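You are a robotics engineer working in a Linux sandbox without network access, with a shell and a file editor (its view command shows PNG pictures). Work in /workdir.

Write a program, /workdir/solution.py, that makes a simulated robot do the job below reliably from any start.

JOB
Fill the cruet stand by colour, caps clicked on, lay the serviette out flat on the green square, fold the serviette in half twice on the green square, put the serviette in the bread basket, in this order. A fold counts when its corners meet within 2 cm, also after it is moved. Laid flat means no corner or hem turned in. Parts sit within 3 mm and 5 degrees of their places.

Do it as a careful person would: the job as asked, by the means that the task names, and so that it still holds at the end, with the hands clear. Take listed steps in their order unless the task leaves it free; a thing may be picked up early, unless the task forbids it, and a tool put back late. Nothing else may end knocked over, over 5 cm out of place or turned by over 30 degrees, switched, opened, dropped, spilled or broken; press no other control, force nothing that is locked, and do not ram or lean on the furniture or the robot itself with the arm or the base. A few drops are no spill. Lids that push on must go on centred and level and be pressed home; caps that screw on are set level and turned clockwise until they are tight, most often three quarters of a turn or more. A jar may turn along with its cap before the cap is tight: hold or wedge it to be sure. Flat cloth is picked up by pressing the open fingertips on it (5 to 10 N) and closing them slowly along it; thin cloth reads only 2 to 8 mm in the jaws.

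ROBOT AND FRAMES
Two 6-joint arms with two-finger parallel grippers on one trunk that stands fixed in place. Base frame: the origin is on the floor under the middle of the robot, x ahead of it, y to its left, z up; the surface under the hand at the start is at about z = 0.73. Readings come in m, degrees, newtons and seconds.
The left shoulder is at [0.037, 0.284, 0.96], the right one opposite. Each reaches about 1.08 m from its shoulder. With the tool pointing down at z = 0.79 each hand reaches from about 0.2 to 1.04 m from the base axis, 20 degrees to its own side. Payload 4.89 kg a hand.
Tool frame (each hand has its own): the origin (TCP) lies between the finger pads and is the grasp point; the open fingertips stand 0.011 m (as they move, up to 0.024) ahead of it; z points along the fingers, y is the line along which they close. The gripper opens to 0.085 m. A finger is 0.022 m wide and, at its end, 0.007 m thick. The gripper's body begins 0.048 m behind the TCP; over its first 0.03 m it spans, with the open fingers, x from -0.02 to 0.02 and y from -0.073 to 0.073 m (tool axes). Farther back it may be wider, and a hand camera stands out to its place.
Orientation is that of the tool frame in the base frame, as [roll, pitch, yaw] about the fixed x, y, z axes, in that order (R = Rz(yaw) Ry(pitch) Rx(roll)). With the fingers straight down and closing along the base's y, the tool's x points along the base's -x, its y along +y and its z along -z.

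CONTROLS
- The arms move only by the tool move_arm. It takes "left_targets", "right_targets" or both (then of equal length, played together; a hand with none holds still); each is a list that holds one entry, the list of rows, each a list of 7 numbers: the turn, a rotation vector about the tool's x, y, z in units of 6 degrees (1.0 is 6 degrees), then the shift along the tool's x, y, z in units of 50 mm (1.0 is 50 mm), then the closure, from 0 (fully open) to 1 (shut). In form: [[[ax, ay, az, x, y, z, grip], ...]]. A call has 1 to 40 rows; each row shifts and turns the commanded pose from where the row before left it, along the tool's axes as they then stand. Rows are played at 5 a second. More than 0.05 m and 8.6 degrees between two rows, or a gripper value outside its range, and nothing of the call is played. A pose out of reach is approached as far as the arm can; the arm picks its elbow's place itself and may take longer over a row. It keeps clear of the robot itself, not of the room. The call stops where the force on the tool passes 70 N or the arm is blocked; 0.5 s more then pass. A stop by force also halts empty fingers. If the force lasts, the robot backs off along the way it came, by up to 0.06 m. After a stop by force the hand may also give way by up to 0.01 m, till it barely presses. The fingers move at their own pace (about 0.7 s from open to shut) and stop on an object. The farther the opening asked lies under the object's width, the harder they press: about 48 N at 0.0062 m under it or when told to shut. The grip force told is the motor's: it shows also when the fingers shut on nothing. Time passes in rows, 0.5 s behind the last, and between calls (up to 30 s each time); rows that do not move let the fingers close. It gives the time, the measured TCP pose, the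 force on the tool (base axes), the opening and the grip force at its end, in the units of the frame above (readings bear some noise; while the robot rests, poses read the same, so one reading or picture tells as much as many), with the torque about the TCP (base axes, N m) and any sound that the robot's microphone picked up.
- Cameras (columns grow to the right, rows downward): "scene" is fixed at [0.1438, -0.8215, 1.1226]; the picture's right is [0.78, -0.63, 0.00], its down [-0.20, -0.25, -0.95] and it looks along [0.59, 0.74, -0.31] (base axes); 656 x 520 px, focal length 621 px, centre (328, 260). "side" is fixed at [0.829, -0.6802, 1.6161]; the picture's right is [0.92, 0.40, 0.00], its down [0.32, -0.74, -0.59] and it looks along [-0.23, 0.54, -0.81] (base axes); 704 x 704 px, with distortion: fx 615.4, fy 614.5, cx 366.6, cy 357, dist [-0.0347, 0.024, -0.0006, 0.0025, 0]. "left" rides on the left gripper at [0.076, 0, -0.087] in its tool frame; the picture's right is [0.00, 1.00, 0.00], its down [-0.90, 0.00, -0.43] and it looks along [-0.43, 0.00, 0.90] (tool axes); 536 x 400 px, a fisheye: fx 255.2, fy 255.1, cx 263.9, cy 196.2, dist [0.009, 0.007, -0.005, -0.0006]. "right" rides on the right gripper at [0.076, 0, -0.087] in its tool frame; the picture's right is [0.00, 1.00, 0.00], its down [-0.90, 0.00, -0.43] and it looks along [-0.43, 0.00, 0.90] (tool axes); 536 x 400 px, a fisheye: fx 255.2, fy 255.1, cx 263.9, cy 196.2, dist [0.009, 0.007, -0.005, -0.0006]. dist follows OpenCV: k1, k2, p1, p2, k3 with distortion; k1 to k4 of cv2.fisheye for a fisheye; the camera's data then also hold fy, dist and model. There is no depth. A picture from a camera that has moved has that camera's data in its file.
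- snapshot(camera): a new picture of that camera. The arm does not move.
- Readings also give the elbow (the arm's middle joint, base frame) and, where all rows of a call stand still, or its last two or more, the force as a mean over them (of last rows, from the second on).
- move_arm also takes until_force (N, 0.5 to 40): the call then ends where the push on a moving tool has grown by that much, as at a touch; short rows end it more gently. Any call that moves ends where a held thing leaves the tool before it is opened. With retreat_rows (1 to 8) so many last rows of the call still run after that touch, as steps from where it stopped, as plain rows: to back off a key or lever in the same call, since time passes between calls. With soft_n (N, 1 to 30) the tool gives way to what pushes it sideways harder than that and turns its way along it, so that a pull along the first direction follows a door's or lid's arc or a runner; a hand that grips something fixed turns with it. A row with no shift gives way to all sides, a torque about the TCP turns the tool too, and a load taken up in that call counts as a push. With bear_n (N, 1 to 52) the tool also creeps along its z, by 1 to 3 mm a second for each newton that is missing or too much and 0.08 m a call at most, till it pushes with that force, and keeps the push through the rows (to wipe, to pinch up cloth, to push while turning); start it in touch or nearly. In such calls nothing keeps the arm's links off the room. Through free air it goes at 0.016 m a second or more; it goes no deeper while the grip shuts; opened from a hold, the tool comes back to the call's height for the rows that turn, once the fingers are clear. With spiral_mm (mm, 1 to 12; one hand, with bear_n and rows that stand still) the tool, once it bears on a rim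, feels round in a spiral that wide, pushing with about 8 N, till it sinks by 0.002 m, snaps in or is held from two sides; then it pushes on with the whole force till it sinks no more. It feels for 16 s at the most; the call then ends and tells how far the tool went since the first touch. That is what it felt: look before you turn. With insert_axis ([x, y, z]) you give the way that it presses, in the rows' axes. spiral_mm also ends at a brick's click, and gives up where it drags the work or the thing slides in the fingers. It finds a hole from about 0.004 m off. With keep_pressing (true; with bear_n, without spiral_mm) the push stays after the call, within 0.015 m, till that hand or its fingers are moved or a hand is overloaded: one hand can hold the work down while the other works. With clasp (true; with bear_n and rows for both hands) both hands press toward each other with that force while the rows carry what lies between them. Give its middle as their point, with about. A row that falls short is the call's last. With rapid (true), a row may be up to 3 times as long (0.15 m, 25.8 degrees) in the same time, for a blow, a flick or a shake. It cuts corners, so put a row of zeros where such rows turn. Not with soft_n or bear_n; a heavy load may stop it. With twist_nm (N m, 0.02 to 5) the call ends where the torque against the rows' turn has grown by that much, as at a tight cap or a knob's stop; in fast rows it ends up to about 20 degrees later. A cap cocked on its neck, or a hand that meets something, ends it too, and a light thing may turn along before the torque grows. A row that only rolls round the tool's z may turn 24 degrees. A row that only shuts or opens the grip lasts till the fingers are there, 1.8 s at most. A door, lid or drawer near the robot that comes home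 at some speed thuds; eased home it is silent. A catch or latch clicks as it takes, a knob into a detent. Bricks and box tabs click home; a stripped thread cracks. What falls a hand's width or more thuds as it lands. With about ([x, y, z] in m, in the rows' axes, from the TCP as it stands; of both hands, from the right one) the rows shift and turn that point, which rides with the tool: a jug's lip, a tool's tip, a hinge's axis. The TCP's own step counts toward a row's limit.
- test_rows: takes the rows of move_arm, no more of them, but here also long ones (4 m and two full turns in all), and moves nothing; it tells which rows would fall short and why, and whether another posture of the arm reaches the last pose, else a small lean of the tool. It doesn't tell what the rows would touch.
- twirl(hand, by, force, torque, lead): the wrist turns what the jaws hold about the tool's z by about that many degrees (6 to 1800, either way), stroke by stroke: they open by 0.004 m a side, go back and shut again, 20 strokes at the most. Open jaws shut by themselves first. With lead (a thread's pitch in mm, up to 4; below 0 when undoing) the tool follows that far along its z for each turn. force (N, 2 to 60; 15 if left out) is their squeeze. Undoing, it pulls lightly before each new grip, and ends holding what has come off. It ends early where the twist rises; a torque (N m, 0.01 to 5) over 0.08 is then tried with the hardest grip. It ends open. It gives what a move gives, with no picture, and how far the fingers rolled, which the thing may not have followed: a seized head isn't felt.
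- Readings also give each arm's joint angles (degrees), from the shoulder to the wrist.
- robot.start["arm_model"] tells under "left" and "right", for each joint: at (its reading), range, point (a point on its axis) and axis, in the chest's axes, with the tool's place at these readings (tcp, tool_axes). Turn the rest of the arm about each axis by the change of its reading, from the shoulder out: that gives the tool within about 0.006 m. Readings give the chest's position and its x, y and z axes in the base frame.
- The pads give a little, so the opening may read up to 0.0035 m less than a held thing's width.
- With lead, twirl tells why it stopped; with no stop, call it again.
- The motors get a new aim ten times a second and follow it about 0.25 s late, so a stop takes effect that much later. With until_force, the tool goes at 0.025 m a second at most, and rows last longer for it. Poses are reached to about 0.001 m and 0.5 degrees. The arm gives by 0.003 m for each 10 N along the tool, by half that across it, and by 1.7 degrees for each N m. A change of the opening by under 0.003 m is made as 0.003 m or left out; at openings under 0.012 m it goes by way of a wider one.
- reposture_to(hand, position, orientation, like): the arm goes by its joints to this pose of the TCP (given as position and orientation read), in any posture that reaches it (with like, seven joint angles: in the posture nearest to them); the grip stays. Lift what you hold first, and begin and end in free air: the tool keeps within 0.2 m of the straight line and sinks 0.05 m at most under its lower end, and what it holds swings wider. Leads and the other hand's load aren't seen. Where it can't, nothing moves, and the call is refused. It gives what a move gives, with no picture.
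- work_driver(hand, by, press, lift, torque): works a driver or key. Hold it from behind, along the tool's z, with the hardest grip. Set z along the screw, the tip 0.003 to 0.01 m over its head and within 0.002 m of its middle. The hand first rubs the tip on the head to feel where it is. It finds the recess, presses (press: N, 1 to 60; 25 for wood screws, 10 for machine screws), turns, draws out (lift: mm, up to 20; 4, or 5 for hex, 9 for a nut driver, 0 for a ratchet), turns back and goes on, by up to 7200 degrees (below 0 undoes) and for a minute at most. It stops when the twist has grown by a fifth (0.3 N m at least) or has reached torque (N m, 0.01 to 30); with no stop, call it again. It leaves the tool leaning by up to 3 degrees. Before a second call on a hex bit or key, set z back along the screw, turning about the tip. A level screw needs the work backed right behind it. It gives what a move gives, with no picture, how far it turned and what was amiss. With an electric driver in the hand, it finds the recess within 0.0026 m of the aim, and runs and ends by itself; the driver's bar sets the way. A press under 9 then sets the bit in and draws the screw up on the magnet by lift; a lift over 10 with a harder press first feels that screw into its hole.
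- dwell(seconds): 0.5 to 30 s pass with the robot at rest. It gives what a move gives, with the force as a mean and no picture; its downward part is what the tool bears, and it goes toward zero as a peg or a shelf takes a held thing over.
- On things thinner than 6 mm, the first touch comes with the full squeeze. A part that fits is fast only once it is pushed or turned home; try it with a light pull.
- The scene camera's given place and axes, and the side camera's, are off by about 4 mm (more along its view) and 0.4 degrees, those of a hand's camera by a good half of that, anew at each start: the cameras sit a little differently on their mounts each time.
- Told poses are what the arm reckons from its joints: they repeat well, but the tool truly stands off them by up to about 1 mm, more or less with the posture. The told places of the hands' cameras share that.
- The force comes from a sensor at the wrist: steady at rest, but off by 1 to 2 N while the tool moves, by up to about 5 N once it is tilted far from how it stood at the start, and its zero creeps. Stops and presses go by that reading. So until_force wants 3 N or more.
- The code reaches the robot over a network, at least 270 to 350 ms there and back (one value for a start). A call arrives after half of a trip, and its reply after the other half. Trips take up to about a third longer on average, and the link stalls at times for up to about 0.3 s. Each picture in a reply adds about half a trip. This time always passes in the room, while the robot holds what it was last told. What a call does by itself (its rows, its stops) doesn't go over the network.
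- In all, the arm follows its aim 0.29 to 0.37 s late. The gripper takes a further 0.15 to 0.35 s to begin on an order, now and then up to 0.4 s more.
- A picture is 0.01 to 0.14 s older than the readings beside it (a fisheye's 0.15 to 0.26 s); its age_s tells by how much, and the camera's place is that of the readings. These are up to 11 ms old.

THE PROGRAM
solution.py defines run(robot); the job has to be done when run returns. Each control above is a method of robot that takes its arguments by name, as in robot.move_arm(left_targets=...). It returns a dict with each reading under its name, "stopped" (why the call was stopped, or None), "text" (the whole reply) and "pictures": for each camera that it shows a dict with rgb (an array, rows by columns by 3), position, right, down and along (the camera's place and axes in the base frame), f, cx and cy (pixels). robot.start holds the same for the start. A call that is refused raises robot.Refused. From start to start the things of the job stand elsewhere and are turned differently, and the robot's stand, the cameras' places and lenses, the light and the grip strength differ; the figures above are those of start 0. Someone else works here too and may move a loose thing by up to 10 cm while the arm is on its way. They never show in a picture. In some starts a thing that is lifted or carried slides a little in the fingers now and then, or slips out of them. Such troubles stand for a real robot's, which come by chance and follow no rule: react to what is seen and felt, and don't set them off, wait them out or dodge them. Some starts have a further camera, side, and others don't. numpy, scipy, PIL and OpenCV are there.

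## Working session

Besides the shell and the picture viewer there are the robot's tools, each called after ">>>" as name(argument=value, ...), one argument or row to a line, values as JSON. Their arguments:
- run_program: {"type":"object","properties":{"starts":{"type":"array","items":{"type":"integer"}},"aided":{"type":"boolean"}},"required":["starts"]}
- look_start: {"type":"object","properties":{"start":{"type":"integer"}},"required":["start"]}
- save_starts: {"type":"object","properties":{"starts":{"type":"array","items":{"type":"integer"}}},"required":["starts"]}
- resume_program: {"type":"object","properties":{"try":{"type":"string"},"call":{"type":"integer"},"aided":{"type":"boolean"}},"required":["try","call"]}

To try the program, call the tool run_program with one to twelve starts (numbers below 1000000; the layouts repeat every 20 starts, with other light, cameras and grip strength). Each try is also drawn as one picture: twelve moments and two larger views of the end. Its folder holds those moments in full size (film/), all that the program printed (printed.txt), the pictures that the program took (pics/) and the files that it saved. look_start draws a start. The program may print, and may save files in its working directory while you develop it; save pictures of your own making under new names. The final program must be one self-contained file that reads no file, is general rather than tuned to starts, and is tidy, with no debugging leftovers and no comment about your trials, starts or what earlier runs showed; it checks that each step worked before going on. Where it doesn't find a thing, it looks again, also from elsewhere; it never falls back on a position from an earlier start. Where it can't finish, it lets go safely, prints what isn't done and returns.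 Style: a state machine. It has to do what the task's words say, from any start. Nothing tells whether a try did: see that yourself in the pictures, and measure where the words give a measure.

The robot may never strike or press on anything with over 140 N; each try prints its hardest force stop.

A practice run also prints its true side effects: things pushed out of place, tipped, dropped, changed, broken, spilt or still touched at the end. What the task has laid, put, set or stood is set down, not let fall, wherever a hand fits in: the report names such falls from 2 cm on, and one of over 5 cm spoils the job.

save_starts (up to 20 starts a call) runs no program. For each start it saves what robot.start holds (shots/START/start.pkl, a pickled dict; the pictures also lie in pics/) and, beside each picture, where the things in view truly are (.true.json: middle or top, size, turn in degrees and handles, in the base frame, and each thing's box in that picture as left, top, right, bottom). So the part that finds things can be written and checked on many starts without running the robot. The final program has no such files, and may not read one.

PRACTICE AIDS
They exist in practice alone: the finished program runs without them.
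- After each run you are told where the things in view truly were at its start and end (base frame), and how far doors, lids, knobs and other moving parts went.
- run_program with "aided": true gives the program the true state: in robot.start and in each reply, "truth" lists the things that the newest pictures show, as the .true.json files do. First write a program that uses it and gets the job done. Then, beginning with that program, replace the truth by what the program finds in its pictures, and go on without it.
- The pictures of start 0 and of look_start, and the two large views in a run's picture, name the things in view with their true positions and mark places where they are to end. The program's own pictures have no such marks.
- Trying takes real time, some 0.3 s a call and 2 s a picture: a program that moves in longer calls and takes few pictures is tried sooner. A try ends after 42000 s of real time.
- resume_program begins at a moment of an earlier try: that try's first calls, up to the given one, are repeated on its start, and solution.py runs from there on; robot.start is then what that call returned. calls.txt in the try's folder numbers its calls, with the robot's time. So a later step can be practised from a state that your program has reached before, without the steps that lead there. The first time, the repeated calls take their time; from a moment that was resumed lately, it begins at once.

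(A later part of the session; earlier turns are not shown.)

>>> run_program(
  starts=[168,169,170,171,172,173,174,175,176,177,178,179],
  aided=true,
)

```text
start 168: the program ran to its end; ended at 718 s after 336 calls; force stops 0; side effects: none; picture: runs/033_start168/film.png
truly, at the start (base frame, m): cruet stand middle [0.601, -0.344, 0.742], turned -89.0 degrees; oil cruet middle [0.52, -0.473, 0.78], turned -5.0 degrees; vinegar cruet middle [0.447, -0.131, 0.78], turned -106.0 degrees; salt cruet middle [0.507, -0.304, 0.757], turned -130.0 degrees; pepper cruet middle [0.511, -0.383, 0.757], turned -70.0 degrees; oil cap middle [0.446, -0.275, 0.739], turned -153.0 degrees; vinegar cap middle [0.455, -0.394, 0.739], turned 27.0 degrees; salt cap middle [0.45, -0.468, 0.739], turned 65.0 degrees; pepper cap middle [0.462, -0.213, 0.739], turned 8.0 degrees; serviette middle [0.583, -0.019, 0.747], its own corners [[0.57, 0.045, 0.731], [0.509, -0.019, 0.731], [0.59, -0.156, 0.731], [0.668, 0.002, 0.731]], 30% lying open; green square top [0.6, 0.3, 0.73], turned -90.0 degrees; basket top [0.753, -0.37, 0.734], turned -90.0 degrees; bread basket middle [0.753, -0.37, 0.75], turned -90.0 degrees; teal t-shirt middle [0.982, 0.022, 0.752], its own corners (two of the hem, then the upper outer ends) [[1.024, 0.002, 0.731], [0.989, 0.036, 0.752], [1.066, -0.045, 0.733], [1.014, 0.096, 0.731]], the middle of its top edge [0.882, -0.056, 0.734], 24% lying open
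truly, at the end (base frame, m): cruet stand middle [0.597, -0.335, 0.742], turned -94.0 degrees; oil cruet middle [0.605, -0.242, 0.788], turned -10.0 degrees; vinegar cruet middle [0.599, -0.309, 0.788], turned -104.0 degrees; salt cruet middle [0.595, -0.371, 0.765], turned -146.0 degrees; pepper cruet middle [0.59, -0.432, 0.765], turned -125.0 degrees; oil cap middle [0.605, -0.242, 0.838], turned -158.0 degrees; vinegar cap middle [0.599, -0.309, 0.838], turned -46.0 degrees; salt cap middle [0.595, -0.371, 0.793], turned 61.0 degrees; pepper cap middle [0.59, -0.432, 0.793], turned 7.0 degrees; serviette middle [0.758, -0.355, 0.737], its own corners [[0.71, -0.438, 0.736], [0.708, -0.446, 0.736], [0.707, -0.444, 0.74], [0.71, -0.437, 0.735]], 26% lying open; green square top [0.6, 0.3, 0.73], turned -90.0 degrees; basket top [0.753, -0.37, 0.734], turned -90.0 degrees; bread basket middle [0.753, -0.37, 0.75], turned -90.0 degrees
ok layers 4 spread 9 Sk....<Sk.....tLqeFueFcB 718 3298

start 169: the program ran to its end; ended at 1131 s after 493 calls; force stops 0; side effects: none; picture: runs/033_start169/film.png
truly, at the start (base frame, m): cruet stand middle [0.641, -0.483, 0.742], turned -86.0 degrees; oil cruet middle [0.525, -0.561, 0.78], turned 3.0 degrees; vinegar cruet middle [0.475, -0.365, 0.78], turned -98.0 degrees; salt cruet middle [0.538, -0.411, 0.757], turned -69.0 degrees; pepper cruet middle [0.519, -0.501, 0.757], turned 1.0 degrees; oil cap middle [0.471, -0.433, 0.739], turned 88.0 degrees; vinegar cap middle [0.454, -0.481, 0.739], turned 148.0 degrees; salt cap middle [0.443, -0.551, 0.739], turned 54.0 degrees; pepper cap middle [0.503, -0.189, 0.739], turned 16.0 degrees; serviette middle [0.629, -0.142, 0.746], its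 own corners [[0.628, -0.068, 0.731], [0.547, -0.124, 0.731], [0.613, -0.278, 0.731], [0.719, -0.163, 0.731]], 35% lying open; green square top [0.65, 0.2, 0.73], turned -90.0 degrees; basket top [0.803, -0.47, 0.734], turned -90.0 degrees; bread basket middle [0.803, -0.47, 0.75], turned -90.0 degrees
truly, at the end (base frame, m): cruet stand middle [0.642, -0.484, 0.742], turned -86.0 degrees; oil cruet middle [0.636, -0.391, 0.788], turned 7.0 degrees; vinegar cruet middle [0.641, -0.457, 0.788], turned -90.0 degrees; salt cruet middle [0.646, -0.52, 0.765], turned -105.0 degrees; pepper cruet middle [0.65, -0.579, 0.765], turned 5.0 degrees; oil cap middle [0.636, -0.391, 0.838], turned -69.0 degrees; vinegar cap middle [0.641, -0.457, 0.838], turned 33.0 degrees; salt cap middle [0.646, -0.52, 0.793], turned 8.0 degrees; pepper cap middle [0.65, -0.579, 0.793], turned 20.0 degrees; serviette middle [0.641, 0.182, 0.736], its own corners [[0.508, 0.039, 0.736], [0.758, 0.121, 0.731], [0.779, 0.323, 0.734], [0.55, 0.278, 0.746]], 74% lying open; green square top [0.65, 0.2, 0.73], turned -90.0 degrees; basket top [0.803, -0.47, 0.734], turned -90.0 degrees
TIME layers 0 spread 393 Sk........tttLpLpLL!ttttL!HttttLtLL!LLtL 1130 6627

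start 170: the program ran to its end; ended at 1139 s after 483 calls; force stops 0; side effects: none; picture: runs/033_start170/film.png
truly, at the start (base frame, m): cruet stand middle [0.702, -0.417, 0.742], turned -90.0 degrees; oil cruet middle [0.612, -0.517, 0.78], turned 85.0 degrees; vinegar cruet middle [0.557, -0.21, 0.78], turned -101.0 degrees; salt cruet middle [0.605, -0.306, 0.757], turned -139.0 degrees; pepper cruet middle [0.634, -0.409, 0.757], turned -93.0 degrees; oil cap middle [0.575, -0.392, 0.739], turned 124.0 degrees; vinegar cap middle [0.568, -0.454, 0.739], turned -59.0 degrees; salt cap middle [0.493, -0.503, 0.739], turned -33.0 degrees; pepper cap middle [0.518, -0.327, 0.739], turned -32.0 degrees; serviette middle [0.666, -0.072, 0.746], its own corners [[0.638, 0.02, 0.731], [0.585, -0.064, 0.733], [0.69, -0.204, 0.731], [0.784, -0.048, 0.731]], 35% lying open; green square top [0.7, 0.25, 0.73], turned -90.0 degrees; basket top [0.852, -0.43, 0.734], turned -90.0 degrees
truly, at the end (base frame, m): cruet stand middle [0.703, -0.416, 0.742], turned -90.0 degrees; oil cruet middle [0.703, -0.323, 0.788], turned 85.0 degrees; vinegar cruet middle [0.703, -0.389, 0.788], turned -99.0 degrees; salt cruet middle [0.704, -0.453, 0.765], turned -103.0 degrees; pepper cruet middle [0.705, -0.512, 0.765], turned -171.0 degrees; oil cap middle [0.703, -0.323, 0.838], turned 78.0 degrees; vinegar cap middle [0.703, -0.389, 0.838], turned -61.0 degrees; salt cap middle [0.704, -0.453, 0.793], turned -29.0 degrees; pepper cap middle [0.705, -0.512, 0.793], turned -29.0 degrees; serviette middle [0.597, 0.248, 0.731], its own corners [[0.747, 0.393, 0.736], [0.453, 0.395, 0.73], [0.449, 0.101, 0.727], [0.743, 0.101, 0.731]], 98%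 lying open; green square top [0.7, 0.25, 0.73], turned -90.0 degrees; basket top [0.852, -0.43, 0.734], turned -90.0 degrees
TIME layers 1 spread 417 Sk........tLeFuLLtLLeFueFcBHttLLqqe 1139 6642

start 171: the program ran to its end; ended at 1129 s after 498 calls; force stops 0; side effects: none; picture: runs/033_start171/film.png
truly, at the start (base frame, m): cruet stand middle [0.643, -0.407, 0.742], turned -87.0 degrees; oil cruet middle [0.552, -0.534, 0.78], turned -95.0 degrees; vinegar cruet middle [0.521, -0.27, 0.78], turned -99.0 degrees; salt cruet middle [0.553, -0.371, 0.757], turned -70.0 degrees; pepper cruet middle [0.557, -0.461, 0.757], turned -64.0 degrees; oil cap middle [0.466, -0.241, 0.739], turned 70.0 degrees; vinegar cap middle [0.446, -0.474, 0.739], turned 153.0 degrees; salt cap middle [0.489, -0.529, 0.739], turned 94.0 degrees; pepper cap middle [0.471, -0.13, 0.739], turned -13.0 degrees; serviette middle [0.633, -0.05, 0.747], its own corners [[0.621, 0.008, 0.731], [0.556, -0.048, 0.731], [0.635, -0.19, 0.731], [0.741, -0.042, 0.731]], 31% lying open; green square top [0.65, 0.25, 0.73], turned -90.0 degrees; basket top [0.803, -0.42, 0.734], turned -90.0 degrees
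truly, at the end (base frame, m): cruet stand middle [0.644, -0.407, 0.742], turned -87.0 degrees; oil cruet middle [0.64, -0.315, 0.788], turned -92.0 degrees; vinegar cruet middle [0.642, -0.38, 0.788], turned -97.0 degrees; salt cruet middle [0.646, -0.443, 0.765], turned -97.0 degrees; pepper cruet middle [0.649, -0.503, 0.765], turned -41.0 degrees; oil cap middle [0.64, -0.315, 0.838], turned 16.0 degrees; vinegar cap middle [0.642, -0.38, 0.838], turned 156.0 degrees; salt cap middle [0.646, -0.443, 0.793], turned 100.0 degrees; pepper cap middle [0.649, -0.503, 0.793], turned -12.0 degrees; serviette middle [0.766, 0.054, 0.74], its own corners [[0.729, -0.036, 0.736], [0.833, 0.091, 0.75], [0.67, 0.031, 0.758], [0.761, -0.092, 0.731]], 42% lying open; green square top [0.65, 0.25, 0.73], turned -90.0 degrees; basket top [0.803, -0.42, 0.734], turned -90.0 degrees; teal t-shirt middle [1.032, -0.029, 0.752], its own corners (two of the hem, then the upper outer ends) [[1.074, -0.048, 0.731], [1.039, -0.014, 0.752], [1.116, -0.095, 0.733], [1.064, 0.046, 0.731]], the middle of its top edge [0.932, -0.106, 0.734], 24% lying open; bread basket middle [0.803, -0.42, 0.75], turned -90.0 degrees; folded t-shirt middle [1.06, -0.426, 0.761], turned 91.0 degrees; folded t-shirt middle [1.05, -0.43, 0.74], turned 89.0 degrees
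TIME layers 0 spread 198 Sk.......k..ttLqeFueFcBHttLL!L!L!tL!ttttLHt 1129 6674

start 172: the program ran to its end; ended at 1275 s after 565 calls; force stops 0; side effects: none; picture: runs/033_start172/film.png
truly, at the start (base frame, m): cruet stand middle [0.698, -0.404, 0.742], turned -91.0 degrees; oil cruet middle [0.611, -0.53, 0.78], turned -73.0 degrees; vinegar cruet middle [0.556, -0.257, 0.78], turned -108.0 degrees; salt cruet middle [0.607, -0.38, 0.757], turned -18.0 degrees; pepper cruet middle [0.576, -0.465, 0.757], turned -86.0 degrees; oil cap middle [0.531, -0.342, 0.739], turned -106.0 degrees; vinegar cap middle [0.509, -0.39, 0.739], turned 174.0 degrees; salt cap middle [0.517, -0.501, 0.739], turned 99.0 degrees; pepper cap middle [0.474, -0.28, 0.739], turned 61.0 degrees; serviette middle [0.613, -0.109, 0.746], its own corners [[0.624, -0.046, 0.731], [0.549, -0.091, 0.731], [0.608, -0.241, 0.731], [0.721, -0.068, 0.731]], 37% lying open; green square top [0.7, 0.25, 0.73], turned -90.0 degrees; basket top [0.853, -0.42, 0.734], turned -90.0 degrees
truly, at the end (base frame, m): cruet stand middle [0.7, -0.405, 0.742], turned -92.0 degrees; oil cruet middle [0.704, -0.312, 0.788], turned -44.0 degrees; vinegar cruet middle [0.702, -0.378, 0.788], turned 120.0 degrees; salt cruet middle [0.7, -0.441, 0.765], turned -49.0 degrees; pepper cruet middle [0.698, -0.502, 0.765], turned -87.0 degrees; oil cap middle [0.704, -0.312, 0.838], turned -107.0 degrees; vinegar cap middle [0.702, -0.378, 0.838], turned 170.0 degrees; salt cap middle [0.7, -0.441, 0.793], turned 118.0 degrees; pepper cap middle [0.698, -0.502, 0.793], turned 59.0 degrees; serviette middle [0.712, 0.217, 0.733], its own corners [[0.566, 0.352, 0.735],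 [0.83, 0.325, 0.731], [0.841, 0.071, 0.735], [0.603, 0.109, 0.731]], 86% lying open; green square top [0.7, 0.25, 0.73], turned -90.0 degrees; basket top [0.853, -0.42, 0.734], turned -90.0 degrees
TIME layers 0 spread 393 Sk.<Sk...<Sk......ttLL!ttLLtL!LtLHtttttttttL!LtttL 1274 6963

start 173: the program ran to its end; ended at 686 s after 316 calls; force stops 0; side effects: none; picture: runs/033_start173/film.png
truly, at the start (base frame, m): cruet stand middle [0.695, -0.385, 0.742], turned -89.0 degrees; oil cruet middle [0.604, -0.479, 0.78], turned 44.0 degrees; vinegar cruet middle [0.528, -0.258, 0.78], turned 100.0 degrees; salt cruet middle [0.599, -0.286, 0.757], turned -91.0 degrees; pepper cruet middle [0.603, -0.396, 0.757], turned -20.0 degrees; oil cap middle [0.535, -0.316, 0.739], turned -97.0 degrees; vinegar cap middle [0.54, -0.371, 0.739], turned -33.0 degrees; salt cap middle [0.535, -0.507, 0.739], turned -108.0 degrees; pepper cap middle [0.539, -0.146, 0.739], turned 163.0 degrees; serviette middle [0.657, -0.066, 0.747], its own corners [[0.675, 0.005, 0.731], [0.586, -0.029, 0.731], [0.654, -0.189, 0.731], [0.753, -0.064, 0.731]], 31% lying open; green square top [0.7, 0.3, 0.73], turned -90.0 degrees; basket top [0.852, -0.262, 0.734], turned -91.0 degrees; bread basket middle [0.852, -0.262, 0.75], turned -91.0 degrees
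truly, at the end (base frame, m): cruet stand middle [0.697, -0.385, 0.742], turned -89.0 degrees; oil cruet middle [0.695, -0.292, 0.788], turned 46.0 degrees; vinegar cruet middle [0.697, -0.358, 0.788], turned 104.0 degrees; salt cruet middle [0.698, -0.421, 0.765], turned -116.0 degrees; pepper cruet middle [0.699, -0.481, 0.765], turned -22.0 degrees; oil cap middle [0.695, -0.292, 0.838], turned 95.0 degrees; vinegar cap middle [0.697, -0.358, 0.838], turned -62.0 degrees; salt cap middle [0.698, -0.421, 0.793], turned 172.0 degrees; pepper cap middle [0.699, -0.481, 0.793], turned -166.0 degrees; serviette middle [0.855, -0.244, 0.737], its own corners [[0.795, -0.316, 0.736], [0.8, -0.333, 0.735], [0.795, -0.327, 0.736], [0.794, -0.316, 0.735]], 26% lying open; green square top [0.7, 0.3, 0.73], turned -90.0 degrees; basket top [0.852, -0.262, 0.734], turned -91.0 degrees
ok layers 4 spread 18 Sk........tttLqeFueFcB 686 3290

start 174: the program ran to its end; ended at 1109 s after 481 calls; force stops 0; side effects: none; picture: runs/033_start174/film.png
truly, at the start (base frame, m): cruet stand middle [0.653, -0.423, 0.742], turned -90.0 degrees; oil cruet middle [0.521, -0.503, 0.78], turned -91.0 degrees; vinegar cruet middle [0.487, -0.199, 0.78], turned -60.0 degrees; salt cruet middle [0.528, -0.315, 0.757], turned -115.0 degrees; pepper cruet middle [0.577, -0.467, 0.757], turned -79.0 degrees; oil cap middle [0.516, -0.38, 0.739], turned 155.0 degrees; vinegar cap middle [0.58, -0.385, 0.739], turned -94.0 degrees; salt cap middle [0.459, -0.564, 0.739], turned 161.0 degrees; pepper cap middle [0.464, -0.33, 0.739], turned -164.0 degrees; serviette middle [0.581, -0.085, 0.747], its own corners [[0.581, -0.032, 0.731], [0.512, -0.067,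 0.732], [0.584, -0.213, 0.731], [0.647, -0.037, 0.732]], 30% lying open; green square top [0.65, 0.25, 0.73], turned -90.0 degrees; basket top [0.803, -0.42, 0.734], turned -90.0 degrees
truly, at the end (base frame, m): cruet stand middle [0.654, -0.423, 0.742], turned -90.0 degrees; oil cruet middle [0.654, -0.329, 0.788], turned -80.0 degrees; vinegar cruet middle [0.655, -0.395, 0.788], turned -41.0 degrees; salt cruet middle [0.655, -0.459, 0.765], turned -115.0 degrees; pepper cruet middle [0.655, -0.519, 0.765], turned -158.0 degrees; oil cap middle [0.654, -0.329, 0.838], turned 156.0 degrees; vinegar cap middle [0.655, -0.395, 0.838], turned 171.0 degrees; salt cap middle [0.655, -0.459, 0.793], turned 167.0 degrees; pepper cap middle [0.655, -0.519, 0.793], turned 137.0 degrees; serviette middle [0.623, 0.271, 0.736], its own corners [[0.618, 0.423, 0.741], [0.696, 0.269, 0.737], [0.721, 0.124, 0.731], [0.685, 0.211, 0.743]], 37% lying open; green square top [0.65, 0.25, 0.73], turned -90.0 degrees; basket top [0.803, -0.42, 0.734], turned -90.0 degrees
TIME layers 0 spread 316 Sk........ttLLLpLLtLLtLLtHttLttL!tt 1108 6604

start 175: the program ran to its end; ended at 1305 s after 564 calls; force stops 0; side effects: none; picture: runs/033_start175/film.png
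truly, at the start (base frame, m): cruet stand middle [0.586, -0.369, 0.742], turned -87.0 degrees; oil cruet middle [0.487, -0.492, 0.78], turned 126.0 degrees; vinegar cruet middle [0.45, -0.142, 0.78], turned -70.0 degrees; salt cruet middle [0.456, -0.23, 0.757], turned 137.0 degrees; pepper cruet middle [0.509, -0.335, 0.757], turned 178.0 degrees; oil cap middle [0.408, -0.33, 0.739], turned -71.0 degrees; vinegar cap middle [0.426, -0.386, 0.739], turned 92.0 degrees; salt cap middle [0.496, -0.399, 0.739], turned 72.0 degrees; pepper cap middle [0.381, -0.181, 0.739], turned 85.0 degrees; serviette middle [0.549, -0.018, 0.745], its own corners [[0.542, 0.053, 0.731], [0.479, -0.005, 0.734], [0.559, -0.149, 0.731], [0.64, 0.02, 0.733]], 33% lying open; green square top [0.6, 0.3, 0.73], turned -90.0 degrees; basket top [0.748, -0.366, 0.734], turned -93.0 degrees
truly, at the end (base frame, m): cruet stand middle [0.587, -0.369, 0.742], turned -87.0 degrees; oil cruet middle [0.583, -0.275, 0.788], turned 130.0 degrees; vinegar cruet middle [0.586, -0.341, 0.788], turned -64.0 degrees; salt cruet middle [0.59, -0.405, 0.765], turned 139.0 degrees; pepper cruet middle [0.593, -0.464, 0.765], turned 129.0 degrees; oil cap middle [0.583, -0.275, 0.838], turned -67.0 degrees; vinegar cap middle [0.586, -0.341, 0.838], turned 95.0 degrees; salt cap middle [0.59, -0.405, 0.793], turned 84.0 degrees; pepper cap middle [0.593, -0.464, 0.793], turned 43.0 degrees; serviette middle [0.597, 0.292, 0.737], its own corners [[0.452, 0.227, 0.736], [0.68, 0.251, 0.733], [0.726, 0.232, 0.731], [0.45, 0.279, 0.74]], 45% lying open; green square top [0.6, 0.3, 0.73], turned -90.0 degrees; basket top [0.748, -0.366, 0.734], turned -93.0 degrees
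TIME layers 0 spread 280 Sk........<Sk.Tk.<Sk.k.T.tL!LtqeFueFcBHtLLLtL 1305 6700

start 176: the program ran to its end; ended at 1086 s after 477 calls; force stops 0; side effects: none; picture: runs/033_start176/film.png
truly, at the start (base frame, m): cruet stand middle [0.571, -0.478, 0.742], turned -90.0 degrees; oil cruet middle [0.493, -0.563, 0.78], turned -84.0 degrees; vinegar cruet middle [0.469, -0.367, 0.78], turned -82.0 degrees; salt cruet middle [0.483, -0.442, 0.757], turned -125.0 degrees; pepper cruet middle [0.495, -0.5, 0.757], turned -90.0 degrees; oil cap middle [0.418, -0.423, 0.739], turned 116.0 degrees; vinegar cap middle [0.424, -0.519, 0.739], turned 0.0 degrees; salt cap middle [0.41, -0.621, 0.739], turned -110.0 degrees; pepper cap middle [0.419, -0.293, 0.739], turned -129.0 degrees; serviette middle [0.564, -0.155, 0.746], its own corners [[0.568, -0.09, 0.731], [0.493, -0.134, 0.731], [0.558, -0.286, 0.731], [0.648, -0.158, 0.731]], 31% lying open; green square top [0.6, 0.2, 0.73], turned -90.0 degrees; basket top [0.738, -0.437, 0.734], turned -96.0 degrees; bread basket middle [0.738, -0.437, 0.75], turned -96.0 degrees
truly, at the end (base frame, m): cruet stand middle [0.571, -0.478, 0.742], turned -90.0 degrees; oil cruet middle [0.571, -0.386, 0.788], turned -83.0 degrees; vinegar cruet middle [0.572, -0.451, 0.788], turned -82.0 degrees; salt cruet middle [0.572, -0.514, 0.765], turned -155.0 degrees; pepper cruet middle [0.573, -0.574, 0.765], turned -88.0 degrees; oil cap middle [0.571, -0.386, 0.838], turned 10.0 degrees; vinegar cap middle [0.572, -0.451, 0.838], turned -61.0 degrees; salt cap middle [0.572, -0.514, 0.793], turned -102.0 degrees; pepper cap middle [0.573, -0.574, 0.793], turned -124.0 degrees; serviette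 middle [0.671, 0.21, 0.734], its own corners [[0.627, 0.077, 0.731], [0.669, 0.364, 0.742], [0.561, 0.339, 0.731], [0.604, 0.096, 0.737]], 56% lying open; green square top [0.6, 0.2, 0.73], turned -90.0 degrees; basket top [0.738, -0.437, 0.734], turned -96.0 degrees; teal t-shirt middle [0.982, -0.078, 0.752], its own corners (two of the hem, then the upper outer ends) [[1.024, -0.098, 0.731], [0.989, -0.064, 0.752], [1.066, -0.145, 0.733], [1.014, -0.004, 0.731]], the middle of its top edge [0.882, -0.156, 0.734], 24% lying open; peg middle [1.04, 0.3, 0.738], turned -6.0 degrees; peg middle [1.045, 0.245, 0.738], turned 5.0 degrees; peg tin middle [1.06, 0.39, 0.75], turned -90.0 degrees
TIME layers 0 spread 290 Sk........tLLLtLLtLqqLqqLtLLtLpHtL 1086 6663

start 177: the program ran to its end; ended at 884 s after 414 calls; force stops 0; side effects: none; picture: runs/033_start177/film.png
truly, at the start (base frame, m): cruet stand middle [0.592, -0.423, 0.742], turned -88.0 degrees; oil cruet middle [0.494, -0.539, 0.78], turned -158.0 degrees; vinegar cruet middle [0.49, -0.323, 0.78], turned -92.0 degrees; salt cruet middle [0.483, -0.39, 0.757], turned -142.0 degrees; pepper cruet middle [0.439, -0.473, 0.757], turned -143.0 degrees; oil cap middle [0.402, -0.355, 0.739], turned 81.0 degrees; vinegar cap middle [0.415, -0.417, 0.739], turned 94.0 degrees; salt cap middle [0.392, -0.557, 0.739], turned -101.0 degrees; pepper cap middle [0.418, -0.261, 0.739], turned 41.0 degrees; serviette middle [0.564, -0.082, 0.747], its own corners [[0.57, -0.034, 0.731], [0.493, -0.083, 0.731], [0.534, -0.233, 0.731], [0.647, -0.042, 0.73]], 34% lying open; green square top [0.6, 0.25, 0.73], turned -90.0 degrees; basket top [0.753, -0.42, 0.734], turned -90.0 degrees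; bread basket middle [0.753, -0.42, 0.75], turned -90.0 degrees
truly, at the end (base frame, m): cruet stand middle [0.593, -0.423, 0.742], turned -88.0 degrees; oil cruet middle [0.591, -0.33, 0.788], turned -153.0 degrees; vinegar cruet middle [0.593, -0.396, 0.788], turned -91.0 degrees; salt cruet middle [0.596, -0.459, 0.765], turned -120.0 degrees; pepper cruet middle [0.598, -0.519, 0.765], turned -141.0 degrees; oil cap middle [0.591, -0.33, 0.838], turned 113.0 degrees; vinegar cap middle [0.593, -0.396, 0.838], turned 35.0 degrees; salt cap middle [0.596, -0.459, 0.793], turned -109.0 degrees; pepper cap middle [0.598, -0.519, 0.793], turned 34.0 degrees; serviette middle [0.762, -0.408, 0.738], its own corners [[0.708, -0.484, 0.735], [0.712, -0.499, 0.736], [0.707, -0.497, 0.739], [0.72, -0.47, 0.734]], 26% lying open; green square top [0.6, 0.25, 0.73], turned -90.0 degrees; basket top [0.753, -0.42, 0.734], turned -90.0 degrees; bread basket middle [0.753, -0.42, 0.75], turned -90.0 degrees
ok layers 4 spread 30 Sk........tttLL!L!LL!LeFueFcB 884 4544

start 178: the program ran to its end; ended at 1162 s after 499 calls; force stops 0; side effects: none; picture: runs/033_start178/film.png
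truly, at the start (base frame, m): cruet stand middle [0.586, -0.313, 0.742], turned -97.0 degrees; oil cruet middle [0.47, -0.45, 0.78], turned -58.0 degrees; vinegar cruet middle [0.419, -0.154, 0.78], turned 76.0 degrees; salt cruet middle [0.481, -0.242, 0.757], turned -83.0 degrees; pepper cruet middle [0.481, -0.309, 0.757], turned -92.0 degrees; oil cap middle [0.411, -0.315, 0.739], turned -37.0 degrees; vinegar cap middle [0.493, -0.359, 0.739], turned 61.0 degrees; salt cap middle [0.392, -0.414, 0.739], turned 79.0 degrees; pepper cap middle [0.415, -0.244, 0.739], turned 114.0 degrees; serviette middle [0.571, -0.003, 0.746], its own corners [[0.594, 0.06, 0.731], [0.504, 0.034, 0.733], [0.533, -0.123, 0.731], [0.647, 0.004, 0.731]], 31% lying open; green square top [0.6, 0.35, 0.73], turned -90.0 degrees; basket top [0.753, -0.32, 0.734], turned -90.0 degrees; bread basket middle [0.753, -0.32, 0.75], turned -90.0 degrees
truly, at the end (base frame, m): cruet stand middle [0.587, -0.313, 0.742], turned -97.0 degrees; oil cruet middle [0.599, -0.221, 0.788], turned -55.0 degrees; vinegar cruet middle [0.591, -0.286, 0.788], turned 79.0 degrees; salt cruet middle [0.583, -0.349, 0.765], turned -81.0 degrees; pepper cruet middle [0.576, -0.409, 0.765], turned -89.0 degrees; oil cap middle [0.599, -0.221, 0.838], turned -94.0 degrees; vinegar cap middle [0.591, -0.286, 0.838], turned 65.0 degrees; salt cap middle [0.583, -0.349, 0.793], turned 43.0 degrees; pepper cap middle [0.576, -0.409, 0.793], turned -23.0 degrees; serviette middle [0.662, 0.191, 0.735], its own corners [[0.764, 0.19, 0.739], [0.713, 0.035, 0.737], [0.719, 0.115, 0.742], [0.624, 0.371, 0.741]], 56% lying open; green square top [0.6, 0.35, 0.73], turned -90.0 degrees; basket top [0.753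, -0.32, 0.734], turned -90.0 degrees; teal t-shirt middle [0.982, 0.072, 0.752], its own corners (two of the hem, then the upper outer ends) [[1.024, 0.052, 0.731], [0.989, 0.086, 0.752], [1.066, 0.005, 0.733], [1.014, 0.146, 0.731]], the middle of its top edge [0.882, -0.006, 0.734], 24% lying open; bread basket middle [0.753, -0.32, 0.75], turned -90.0 degrees
TIME layers 0 spread 348 Sk........ttttLpLpLLtLLtLHtttttLtttL!ttt 1162 6616

start 179: the program ran to its end; ended at 1102 s after 496 calls; force stops 0; side effects: none; picture: runs/033_start179/film.png
truly, at the start (base frame, m): cruet stand middle [0.59, -0.438, 0.742], turned -88.0 degrees; oil cruet middle [0.504, -0.514, 0.78], turned -101.0 degrees; vinegar cruet middle [0.42, -0.265, 0.78], turned -98.0 degrees; salt cruet middle [0.516, -0.305, 0.757], turned -80.0 degrees; pepper cruet middle [0.468, -0.364, 0.757], turned -113.0 degrees; oil cap middle [0.411, -0.344, 0.739], turned -10.0 degrees; vinegar cap middle [0.408, -0.469, 0.739], turned 120.0 degrees; salt cap middle [0.47, -0.426, 0.739], turned 176.0 degrees; pepper cap middle [0.446, -0.163, 0.739], turned 156.0 degrees; serviette middle [0.59, -0.09, 0.746], its own corners [[0.593, -0.019, 0.732], [0.531, -0.066, 0.736], [0.6, -0.223, 0.731], [0.662, -0.062, 0.731]], 32% lying open; green square top [0.6, 0.25, 0.73], turned -90.0 degrees; basket top [0.744, -0.415, 0.734], turned -90.0 degrees; bread basket middle [0.744, -0.415, 0.75], turned -90.0 degrees
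truly, at the end (base frame, m): cruet stand middle [0.591, -0.439, 0.742], turned -88.0 degrees; oil cruet middle [0.587, -0.346, 0.788], turned -132.0 degrees; vinegar cruet middle [0.59, -0.411, 0.788], turned -97.0 degrees; salt cruet middle [0.593, -0.475, 0.765], turned -130.0 degrees; pepper cruet middle [0.595, -0.535, 0.765], turned -111.0 degrees; oil cap middle [0.587, -0.346, 0.838], turned -38.0 degrees; vinegar cap middle [0.59, -0.411, 0.838], turned 122.0 degrees; salt cap middle [0.593, -0.475, 0.793], turned 178.0 degrees; pepper cap middle [0.595, -0.535, 0.793], turned 155.0 degrees; serviette middle [0.73, -0.399, 0.737], its own corners [[0.676, -0.476, 0.736], [0.676, -0.475, 0.735], [0.672, -0.486, 0.739], [0.674, -0.487, 0.738]], 26% lying open; green square top [0.6, 0.25, 0.73], turned -90.0 degrees; basket top [0.744, -0.415, 0.734], turned -90.0 degrees; bread basket middle [0.744, -0.415, 0.75], turned -90.0 degrees
ok layers 4 spread 13 Sk.<Sk........ttLeFuLLtLL!LqqeFueFcB 1102 5984
```

```bash
cd /workdir; cat dev/looks.py; for s in 168 173 177 179 170 171 175; do echo == $s; grep -v '^#' runs/033_start$s/log.txt | grep -A1 '^LOOK' | grep -v '^--' | paste - - | grep -E '^LOOK [0-9]+ (to_edge|fold|turn_ha|corners|into_ba|draw_ba)' | sed 's/open //; s/flat //; s/False/-/g; s/True/T/g; s/np.float64//g; s/sides.*//' | cut -c6-220; done
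```

```text
import sys; sys.path.insert(0,'/workdir/dev')
from cam import *
run=sys.argv[1]; sc=float(sys.argv[2]); cols=int(sys.argv[3]); ss=sys.argv[4:]; rows=[]
for s in ss:
    ims=[cv2.resize(cv2.imread(f),None,fx=sc,fy=sc,interpolation=cv2.INTER_AREA) for f in sorted(glob.glob(f'runs/{run}_start{s}/look_*.png'))]
    for k,im in enumerate(ims): cv2.putText(im,s if k==0 else str(k+1),(2,16),0,0.6 if k==0 else 0.4,(255,255,0),2 if k==0 else 1)
    if ims: rows.append(grid(ims,cols))
cv2.imwrite('/tmp/a.png',np.vstack(rows))
== 168
5 to_edge A0.0795 2 1 - - f2 - f4 - box [0.269 0.294] 0 -0.005 0.003 pic 236	TRUE 0.97 0.736 [[359,446,718],[350,157,725],[645,150,735],[646,445,731]] 
6 fold A0.0447 4 4 - - f2 T f4 - box [0.149 0.297] -1 -0.002 0.002 pic 249	TRUE 0.5 0.741 [[649,444,734],[648,151,735],[648,149,733],[648,445,731]] 
7 turn_ha A0.0449 4 4 - - f2 T f4 - box [0.299 0.149] 14 -0.002 0.005 pic 287	TRUE 0.52 0.742 [[722,265,733],[438,193,735],[437,192,732],[723,267,731]] 
8 to_edge A0.0399 4 4 - - f2 - f4 - box [0.267 0.148] 1 -0.004 0.003 pic 296	TRUE 0.49 0.742 [[643,235,734],[352,226,727],[354,225,721],[645,236,731]] 
9 fold A0.0226 1 0 - - f2 - f4 T box [0.149 0.15 ] 0 -0.004 0.003 pic 309	TRUE 0.24 0.746 [[644,235,731],[653,232,731],[652,232,734],[646,236,731]] 
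10 corners A0.0184 1 0 - - f2 - f4 - box [0.123 0.147] -6 -0.008 0.007 pic 322	TRUE 0.26 0.747 [[348,249,723],[344,240,724],[343,242,726],[351,246,720]] 
11 into_ba A0.0230 1 0 - - f2 - f4 T box [0.151 0.151] 14 -0.005 0.004 pic 335	TRUE 0.26 0.753 [[710,-438,736],[708,-446,736],[707,-444,740],[710,-437,735]] 
== 173
7 to_edge A0.0772 2 1 - - f2 - f4 - box [0.264 0.291] 0 -0.006 0.003 pic 229	TRUE 0.97 0.735 [[459,446,716],[451,156,726],[741,162,734],[744,445,732]] 
8 fold A0.0430 4 3 - - f2 T f4 - box [0.144 0.295] 0 -0.004 0.004 pic 242	TRUE 0.49 0.744 [[745,443,735],[735,152,733],[741,162,733],[745,445,731]] 
9 turn_ha A0.0432 4 3 - - f2 T f4 - box [0.296 0.145] 13 -0.005 0.004 pic 267	TRUE 0.5 0.741 [[819,260,733],[533,200,732],[544,197,733],[821,261,731]] 
10 to_edge A0.0392 4 3 - - f2 - f4 - box [0.268 0.145] 1 -0.003 0.005 pic 276	TRUE 0.5 0.741 [[746,235,733],[452,231,730],[461,225,730],[748,235,731]] 
11 fold A0.0228 1 0 - - f2 - f4 T box [0.152 0.148] -1 -0.004 0.002 pic 289	TRUE 0.26 0.749 [[736,231,732],[754,235,731],[749,231,731],[738,232,731]] 
12 corners A0.0183 1 0 - - f2 - f4 - box [0.121 0.15 ] -6 -0.007 0.006 pic 302	TRUE 0.26 0.748 [[445,255,723],[448,236,722],[443,242,722],[446,253,720]] 
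13 into_ba A0.0233 1 0 - - f2 - f4 T box [0.15  0.154] 8 -0.006 0.003 pic 315	TRUE 0.26 0.753 [[795,-316,736],[800,-333,735],[795,-327,736],[794,-316,735]] 
== 177
11 to_edge A0.0787 2 1 - - f2 - f4 - box [0.267 0.293] -1 -0.005 0.004 pic 306	TRUE 0.96 0.737 [[351,393,723],[348,111,734],[641,97,736],[641,389,731]] 
12 fold A0.0444 4 4 - - f2 T f4 - box [0.148 0.298] 0 -0.003 0.003 pic 319	TRUE 0.51 0.742 [[647,390,738],[641,98,735],[646,98,735],[642,389,731]] 
13 turn_ha A0.0448 4 4 - - f2 T f4 - box [0.298 0.149] 14 -0.002 0.002 pic 363	TRUE 0.52 0.738 [[721,227,733],[434,163,734],[435,159,733],[721,230,731]] 
14 to_edge A0.0401 4 4 - - f2 - f4 - box [0.268 0.148] 1 -0.004 0.004 pic 371	TRUE 0.51 0.738 [[643,203,733],[351,198,724],[356,192,720],[644,206,731]] 
15 fold A0.0229 1 0 - - f2 - f4 T box [0.151 0.15 ] -1 -0.006 0.003 pic 387	TRUE 0.27 0.746 [[639,202,731],[654,203,732],[653,200,737],[641,205,731]] 
16 corners A0.0185 1 0 - - f2 - f4 - box [0.124 0.148] -6 -0.008 0.007 pic 400	TRUE 0.26 0.746 [[348,225,720],[345,209,728],[342,211,730],[358,224,716]] 
17 into_ba A0.0235 1 0 - - f2 - f4 T box [0.153 0.152] 13 -0.007 0.003 pic 413	TRUE 0.26 0.752 [[708,-484,735],[712,-499,736],[707,-497,739],[720,-470,734]] 
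== 179
5 to_edge A0.0781 2 1 - - f2 - f4 - box [0.266 0.291] 0 -0.003 0.003 pic 239	TRUE 0.97 0.737 [[353,394,717],[350,107,728],[641,107,731],[644,392,731]] 
6 fold A0.0442 4 4 - - f2 T f4 - box [0.147 0.298] -1 -0.003 0.004 pic 252	TRUE 0.5 0.74 [[648,395,737],[639,102,732],[641,107,731],[648,392,731]] 
7 turn_ha A0.0446 4 4 - - f2 - f4 - box [0.3   0.147] 14 -0.003 0.008 pic 299	TRUE 0.51 0.737 [[724,229,733],[437,164,731],[442,163,731],[723,229,731]] 
16 to_edge A0.0783 2 1 - - f2 - f4 - box [0.267 0.292] 0 -0.004 0.004 pic 426	TRUE 0.96 0.738 [[347,397,723],[643,393,732],[641,102,731],[347,109,729]] 
17 fold A0.0440 4 4 - - f2 T f4 - box [0.147 0.297] 0 -0.003 0.005 pic 439	TRUE 0.49 0.744 [[646,393,738],[643,393,731],[642,103,731],[644,104,731]] 
18 turn_ha A0.0443 4 3 - - f2 T f4 - box [0.298 0.147] 13 -0.003 0.006 pic 448	TRUE 0.5 0.744 [[720,227,735],[719,230,731],[436,162,731],[438,161,731]] 
19 to_edge A0.0398 4 4 - - f2 - f4 - box [0.268 0.147] 0 -0.002 0.005 pic 456	TRUE 0.49 0.745 [[640,197,736],[642,201,731],[357,193,720],[356,196,721]] 
20 fold A0.0232 1 0 - - f2 - f4 T box [0.152 0.151] -2 -0.005 0.003 pic 469	TRUE 0.25 0.746 [[638,196,733],[640,201,731],[650,194,737],[651,196,735]] 
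21 corners A0.0188 1 0 - - f2 - f4 - box [0.123 0.151] -6 -0.007 0.007 pic 482	TRUE 0.26 0.746 [[344,219,727],[349,217,724],[340,208,729],[342,206,729]] 
22 into_ba A0.0230 1 0 - - f2 - f4 - box [0.15  0.153] 11 -0.019 0.004 pic 495	TRUE 0.26 0.753 [[676,-476,736],[676,-475,735],[672,-486,739],[674,-487,738]] 
== 170
4 to_edge A0.0784 2 1 - - f2 - f4 - box [0.267 0.292] 0 -0.004 0.003 pic 196	TRUE 0.97 0.735 [[461,395,714],[453,106,721],[745,102,734],[742,394,731]] 
5 fold A0.0443 4 4 - - f2 T f4 - box [0.147 0.298] 1 -0.003 0.003 pic 209	TRUE 0.5 0.741 [[740,396,738],[744,100,733],[749,102,732],[743,393,731]] 
6 turn_ha A0.0445 4 4 - - f2 - f4 - box [0.299 0.147] 14 -0.002 0.008 pic 232	TRUE 0.51 0.739 [[824,214,735],[535,146,733],[537,142,732],[821,211,731]] 
12 to_edge A0.0776 2 1 - - f2 - f4 - box [0.264 0.291] 0 -0.004 0.006 pic 321	TRUE 0.97 0.736 [[455,398,718],[459,107,716],[744,107,735],[744,394,731]] 
13 fold A0.0435 4 3 - - f2 T f4 - box [0.146 0.295] -1 -0.005 0.005 pic 334	TRUE 0.49 0.745 [[746,393,733],[732,103,737],[745,108,735],[746,395,731]] 
14 turn_ha A0.0441 3 2 - - f2 T f4 - box [0.297 0.147] 13 -0.004 0.006 pic 343	TRUE 0.51 0.74 [[821,211,733],[534,153,738],[541,143,733],[823,211,731]] 
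15 to_edge A0.0399 4 4 - - f2 - f4 - box [0.269 0.147] 2 -0.004 0.004 pic 351	TRUE 0.51 0.739 [[746,191,733],[452,184,732],[458,172,731],[748,190,731]] 
16 fold A0.0235 1 0 - - f2 - f4 T box [0.156 0.149] 0 -0.007 0.004 pic 364	TRUE 0.28 0.747 [[735,189,732],[759,192,731],[750,182,735],[737,189,731]] 
17 corners A0.0192 1 0 - - f2 - f4 - box [0.124 0.153] -5 -0.007 0.006 pic 377	TRUE 0.27 0.747 [[449,212,725],[450,188,720],[440,198,725],[452,210,718]] 
18 into_ba A0.0326 1 0 - - f2 - f4 - box [0.145 0.242] 11 -0.039 0.026 pic 390	TRUE 0.35 0.788 [[811,-482,735],[815,-508,736],[805,-502,735],[788,-239,739]] 
26 to_edge A0.0786 4 4 T - f2 - f4 - box [0.266 0.293] -1 -0.003 0.004 pic 483	TRUE 0.98 0.736 [[747,393,736],[453,395,730],[449,101,727],[743,101,731]] 
== 171
6 to_edge A0.0785 2 1 - - f2 - f4 - box [0.266 0.292] 0 -0.002 0.005 pic 219	TRUE 0.95 0.736 [[411,392,716],[403,108,729],[697,103,731],[693,397,731]] 
7 fold A0.0445 4 4 - - f2 T f4 - box [0.147 0.299] 0 -0.004 0.003 pic 232	TRUE 0.49 0.741 [[688,399,741],[693,105,734],[695,101,731],[693,395,731]] 
8 turn_ha A0.0450 4 4 - - f2 T f4 - box [0.301 0.148] 14 -0.002 0.004 pic 255	TRUE 0.51 0.739 [[771,216,739],[486,143,733],[484,139,731],[769,209,731]] 
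9 to_edge A0.0404 4 4 - - f2 - f4 - box [0.27  0.148] 0 -0.004 0.002 pic 264	TRUE 0.51 0.739 [[696,184,739],[404,178,731],[399,176,729],[693,178,731]] 
10 fold A0.0239 1 0 - - f2 - f4 T box [0.155 0.153] -1 -0.009 0.003 pic 277	TRUE 0.27 0.747 [[696,184,733],[708,173,733],[711,173,738],[693,179,731]] 
11 corners A0.0195 0 0 - - f2 - f4 - box [0.126 0.153] -5 -0.01 0.018 pic 290	TRUE 0.27 0.746 [[404,198,731],[392,188,730],[391,185,734],[405,201,718]] 
12 into_ba A0.0319 1 0 - - f2 - f4 - box [0.146 0.231] 8 -0.034 0.029 pic 303	TRUE 0.34 0.786 [[765,-474,735],[754,-490,735],[752,-489,739],[762,-225,731]] 
== 175
7 to_edge A0.0790 2 1 - - f2 - f4 - box [0.267 0.293] -1 -0.004 0.005 pic 364	TRUE 0.96 0.735 [[353,446,719],[353,157,725],[647,149,731],[644,439,732]] 
8 fold A0.0448 4 4 - - f2 T f4 - box [0.148 0.299] 0 -0.003 0.003 pic 377	TRUE 0.53 0.741 [[650,440,737],[643,146,734],[651,148,731],[646,438,731]] 
9 turn_ha A0.0450 4 4 - - f2 T f4 - box [0.3   0.148] 14 -0.002 0.004 pic 415	TRUE 0.51 0.737 [[721,261,737],[432,197,733],[436,190,731],[717,264,731]] 
10 to_edge A0.0405 4 4 - - f2 - f4 - box [0.271 0.148] 2 -0.004 0.003 pic 424	TRUE 0.51 0.737 [[647,237,737],[353,232,726],[354,226,725],[645,240,731]] 
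11 fold A0.0240 1 0 - - f2 - f4 T box [0.158 0.15 ] 0 -0.003 0.002 pic 437	TRUE 0.28 0.747 [[638,234,732],[660,239,731],[660,236,731],[636,238,731]] 
12 corners A0.0193 1 0 - - f2 - f4 - box [0.122 0.156] -6 -0.007 0.007 pic 450	TRUE 0.27 0.744 [[344,263,726],[344,241,727],[342,241,727],[348,265,725]] 
13 into_ba A0.0354 1 0 - - f2 - f4 - box [0.149 0.245] -4 -0.033 0.021 pic 463	TRUE 0.38 0.784 [[712,-361,735],[683,-425,735],[683,-426,737],[716,-169,732]] 
```

```bash
cd /workdir; python3 dev/looks.py 033 0.45 9 169; cp /tmp/a.png /tmp/a169.png; python3 dev/looks.py 033 0.45 9 176;  cp /tmp/a.png /tmp/a176.png
```

```text
(no output)
```

View /tmp/a169.png

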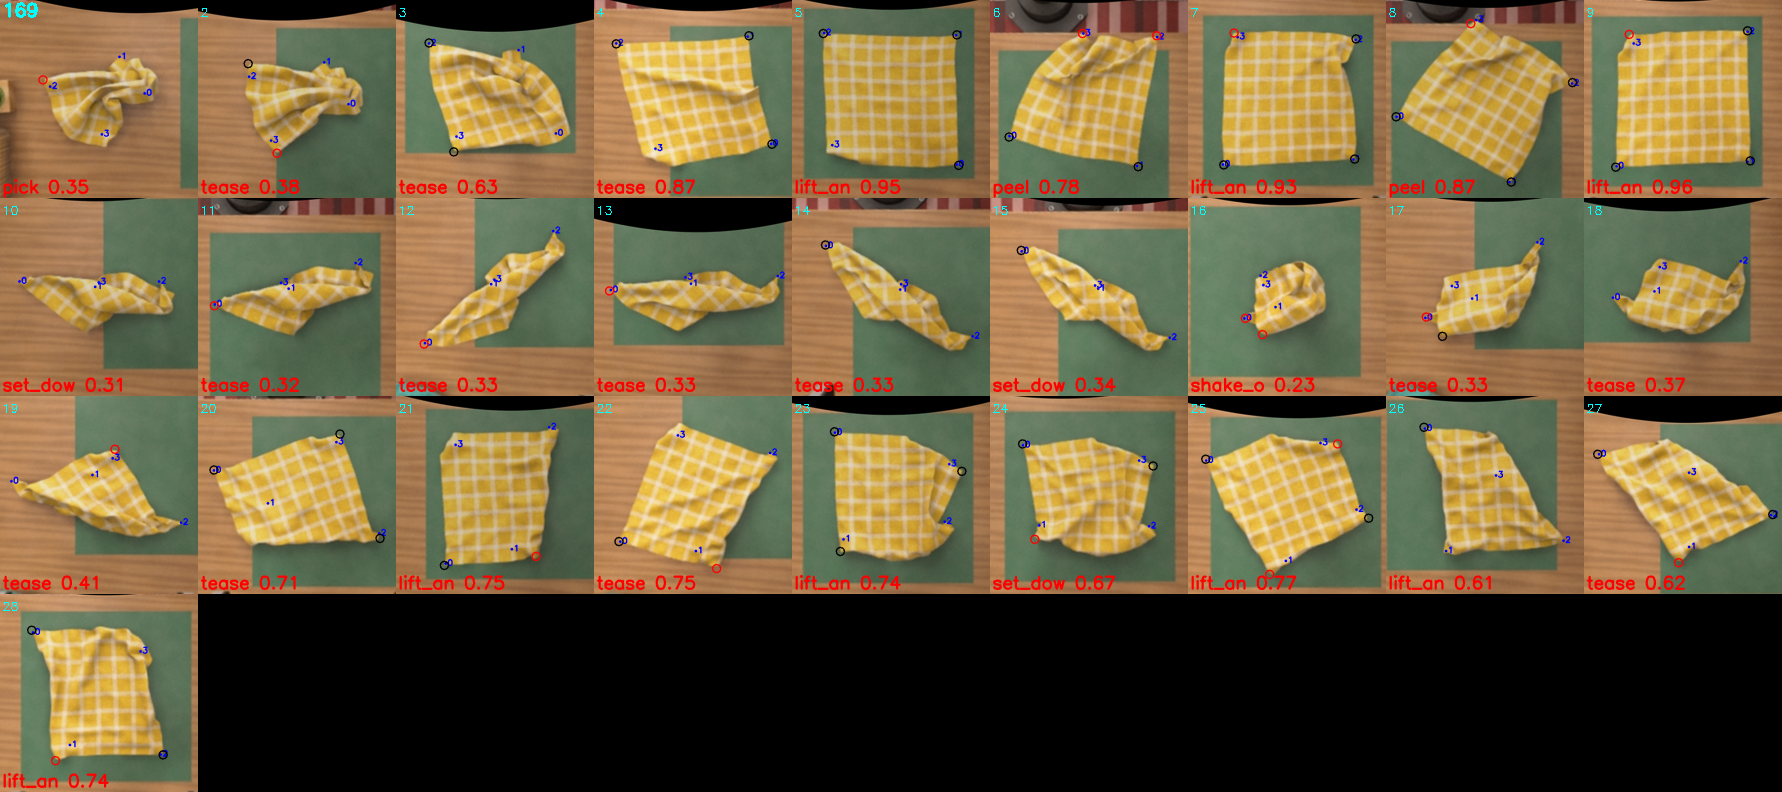

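View /tmp/a176.png

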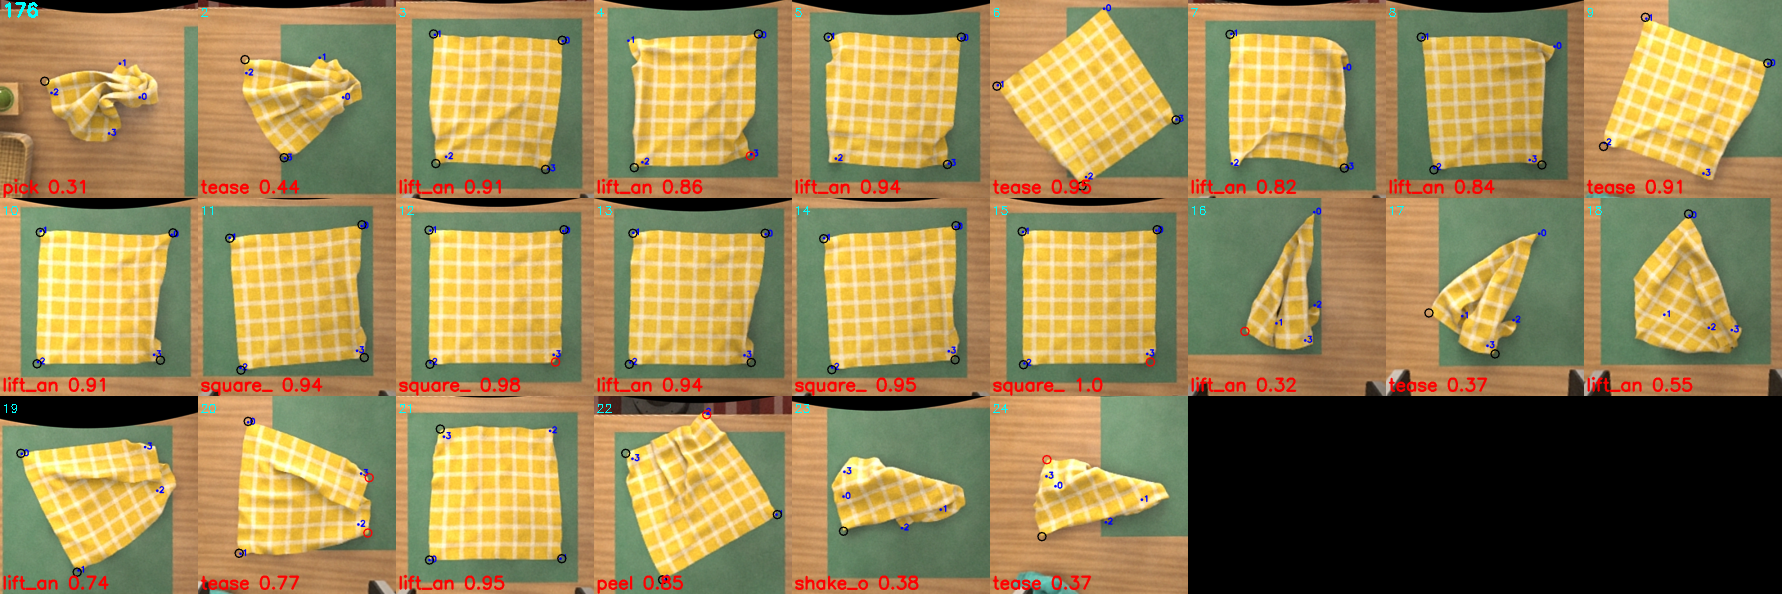

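```bash
cd /workdir; python3 dev/looks.py 033 0.42 10 172 174; cp /tmp/a.png /tmp/a1.png; python3 dev/looks.py 033 0.42 10 178 177;  cp /tmp/a.png /tmp/a2.png
```

```text
(no output)
```

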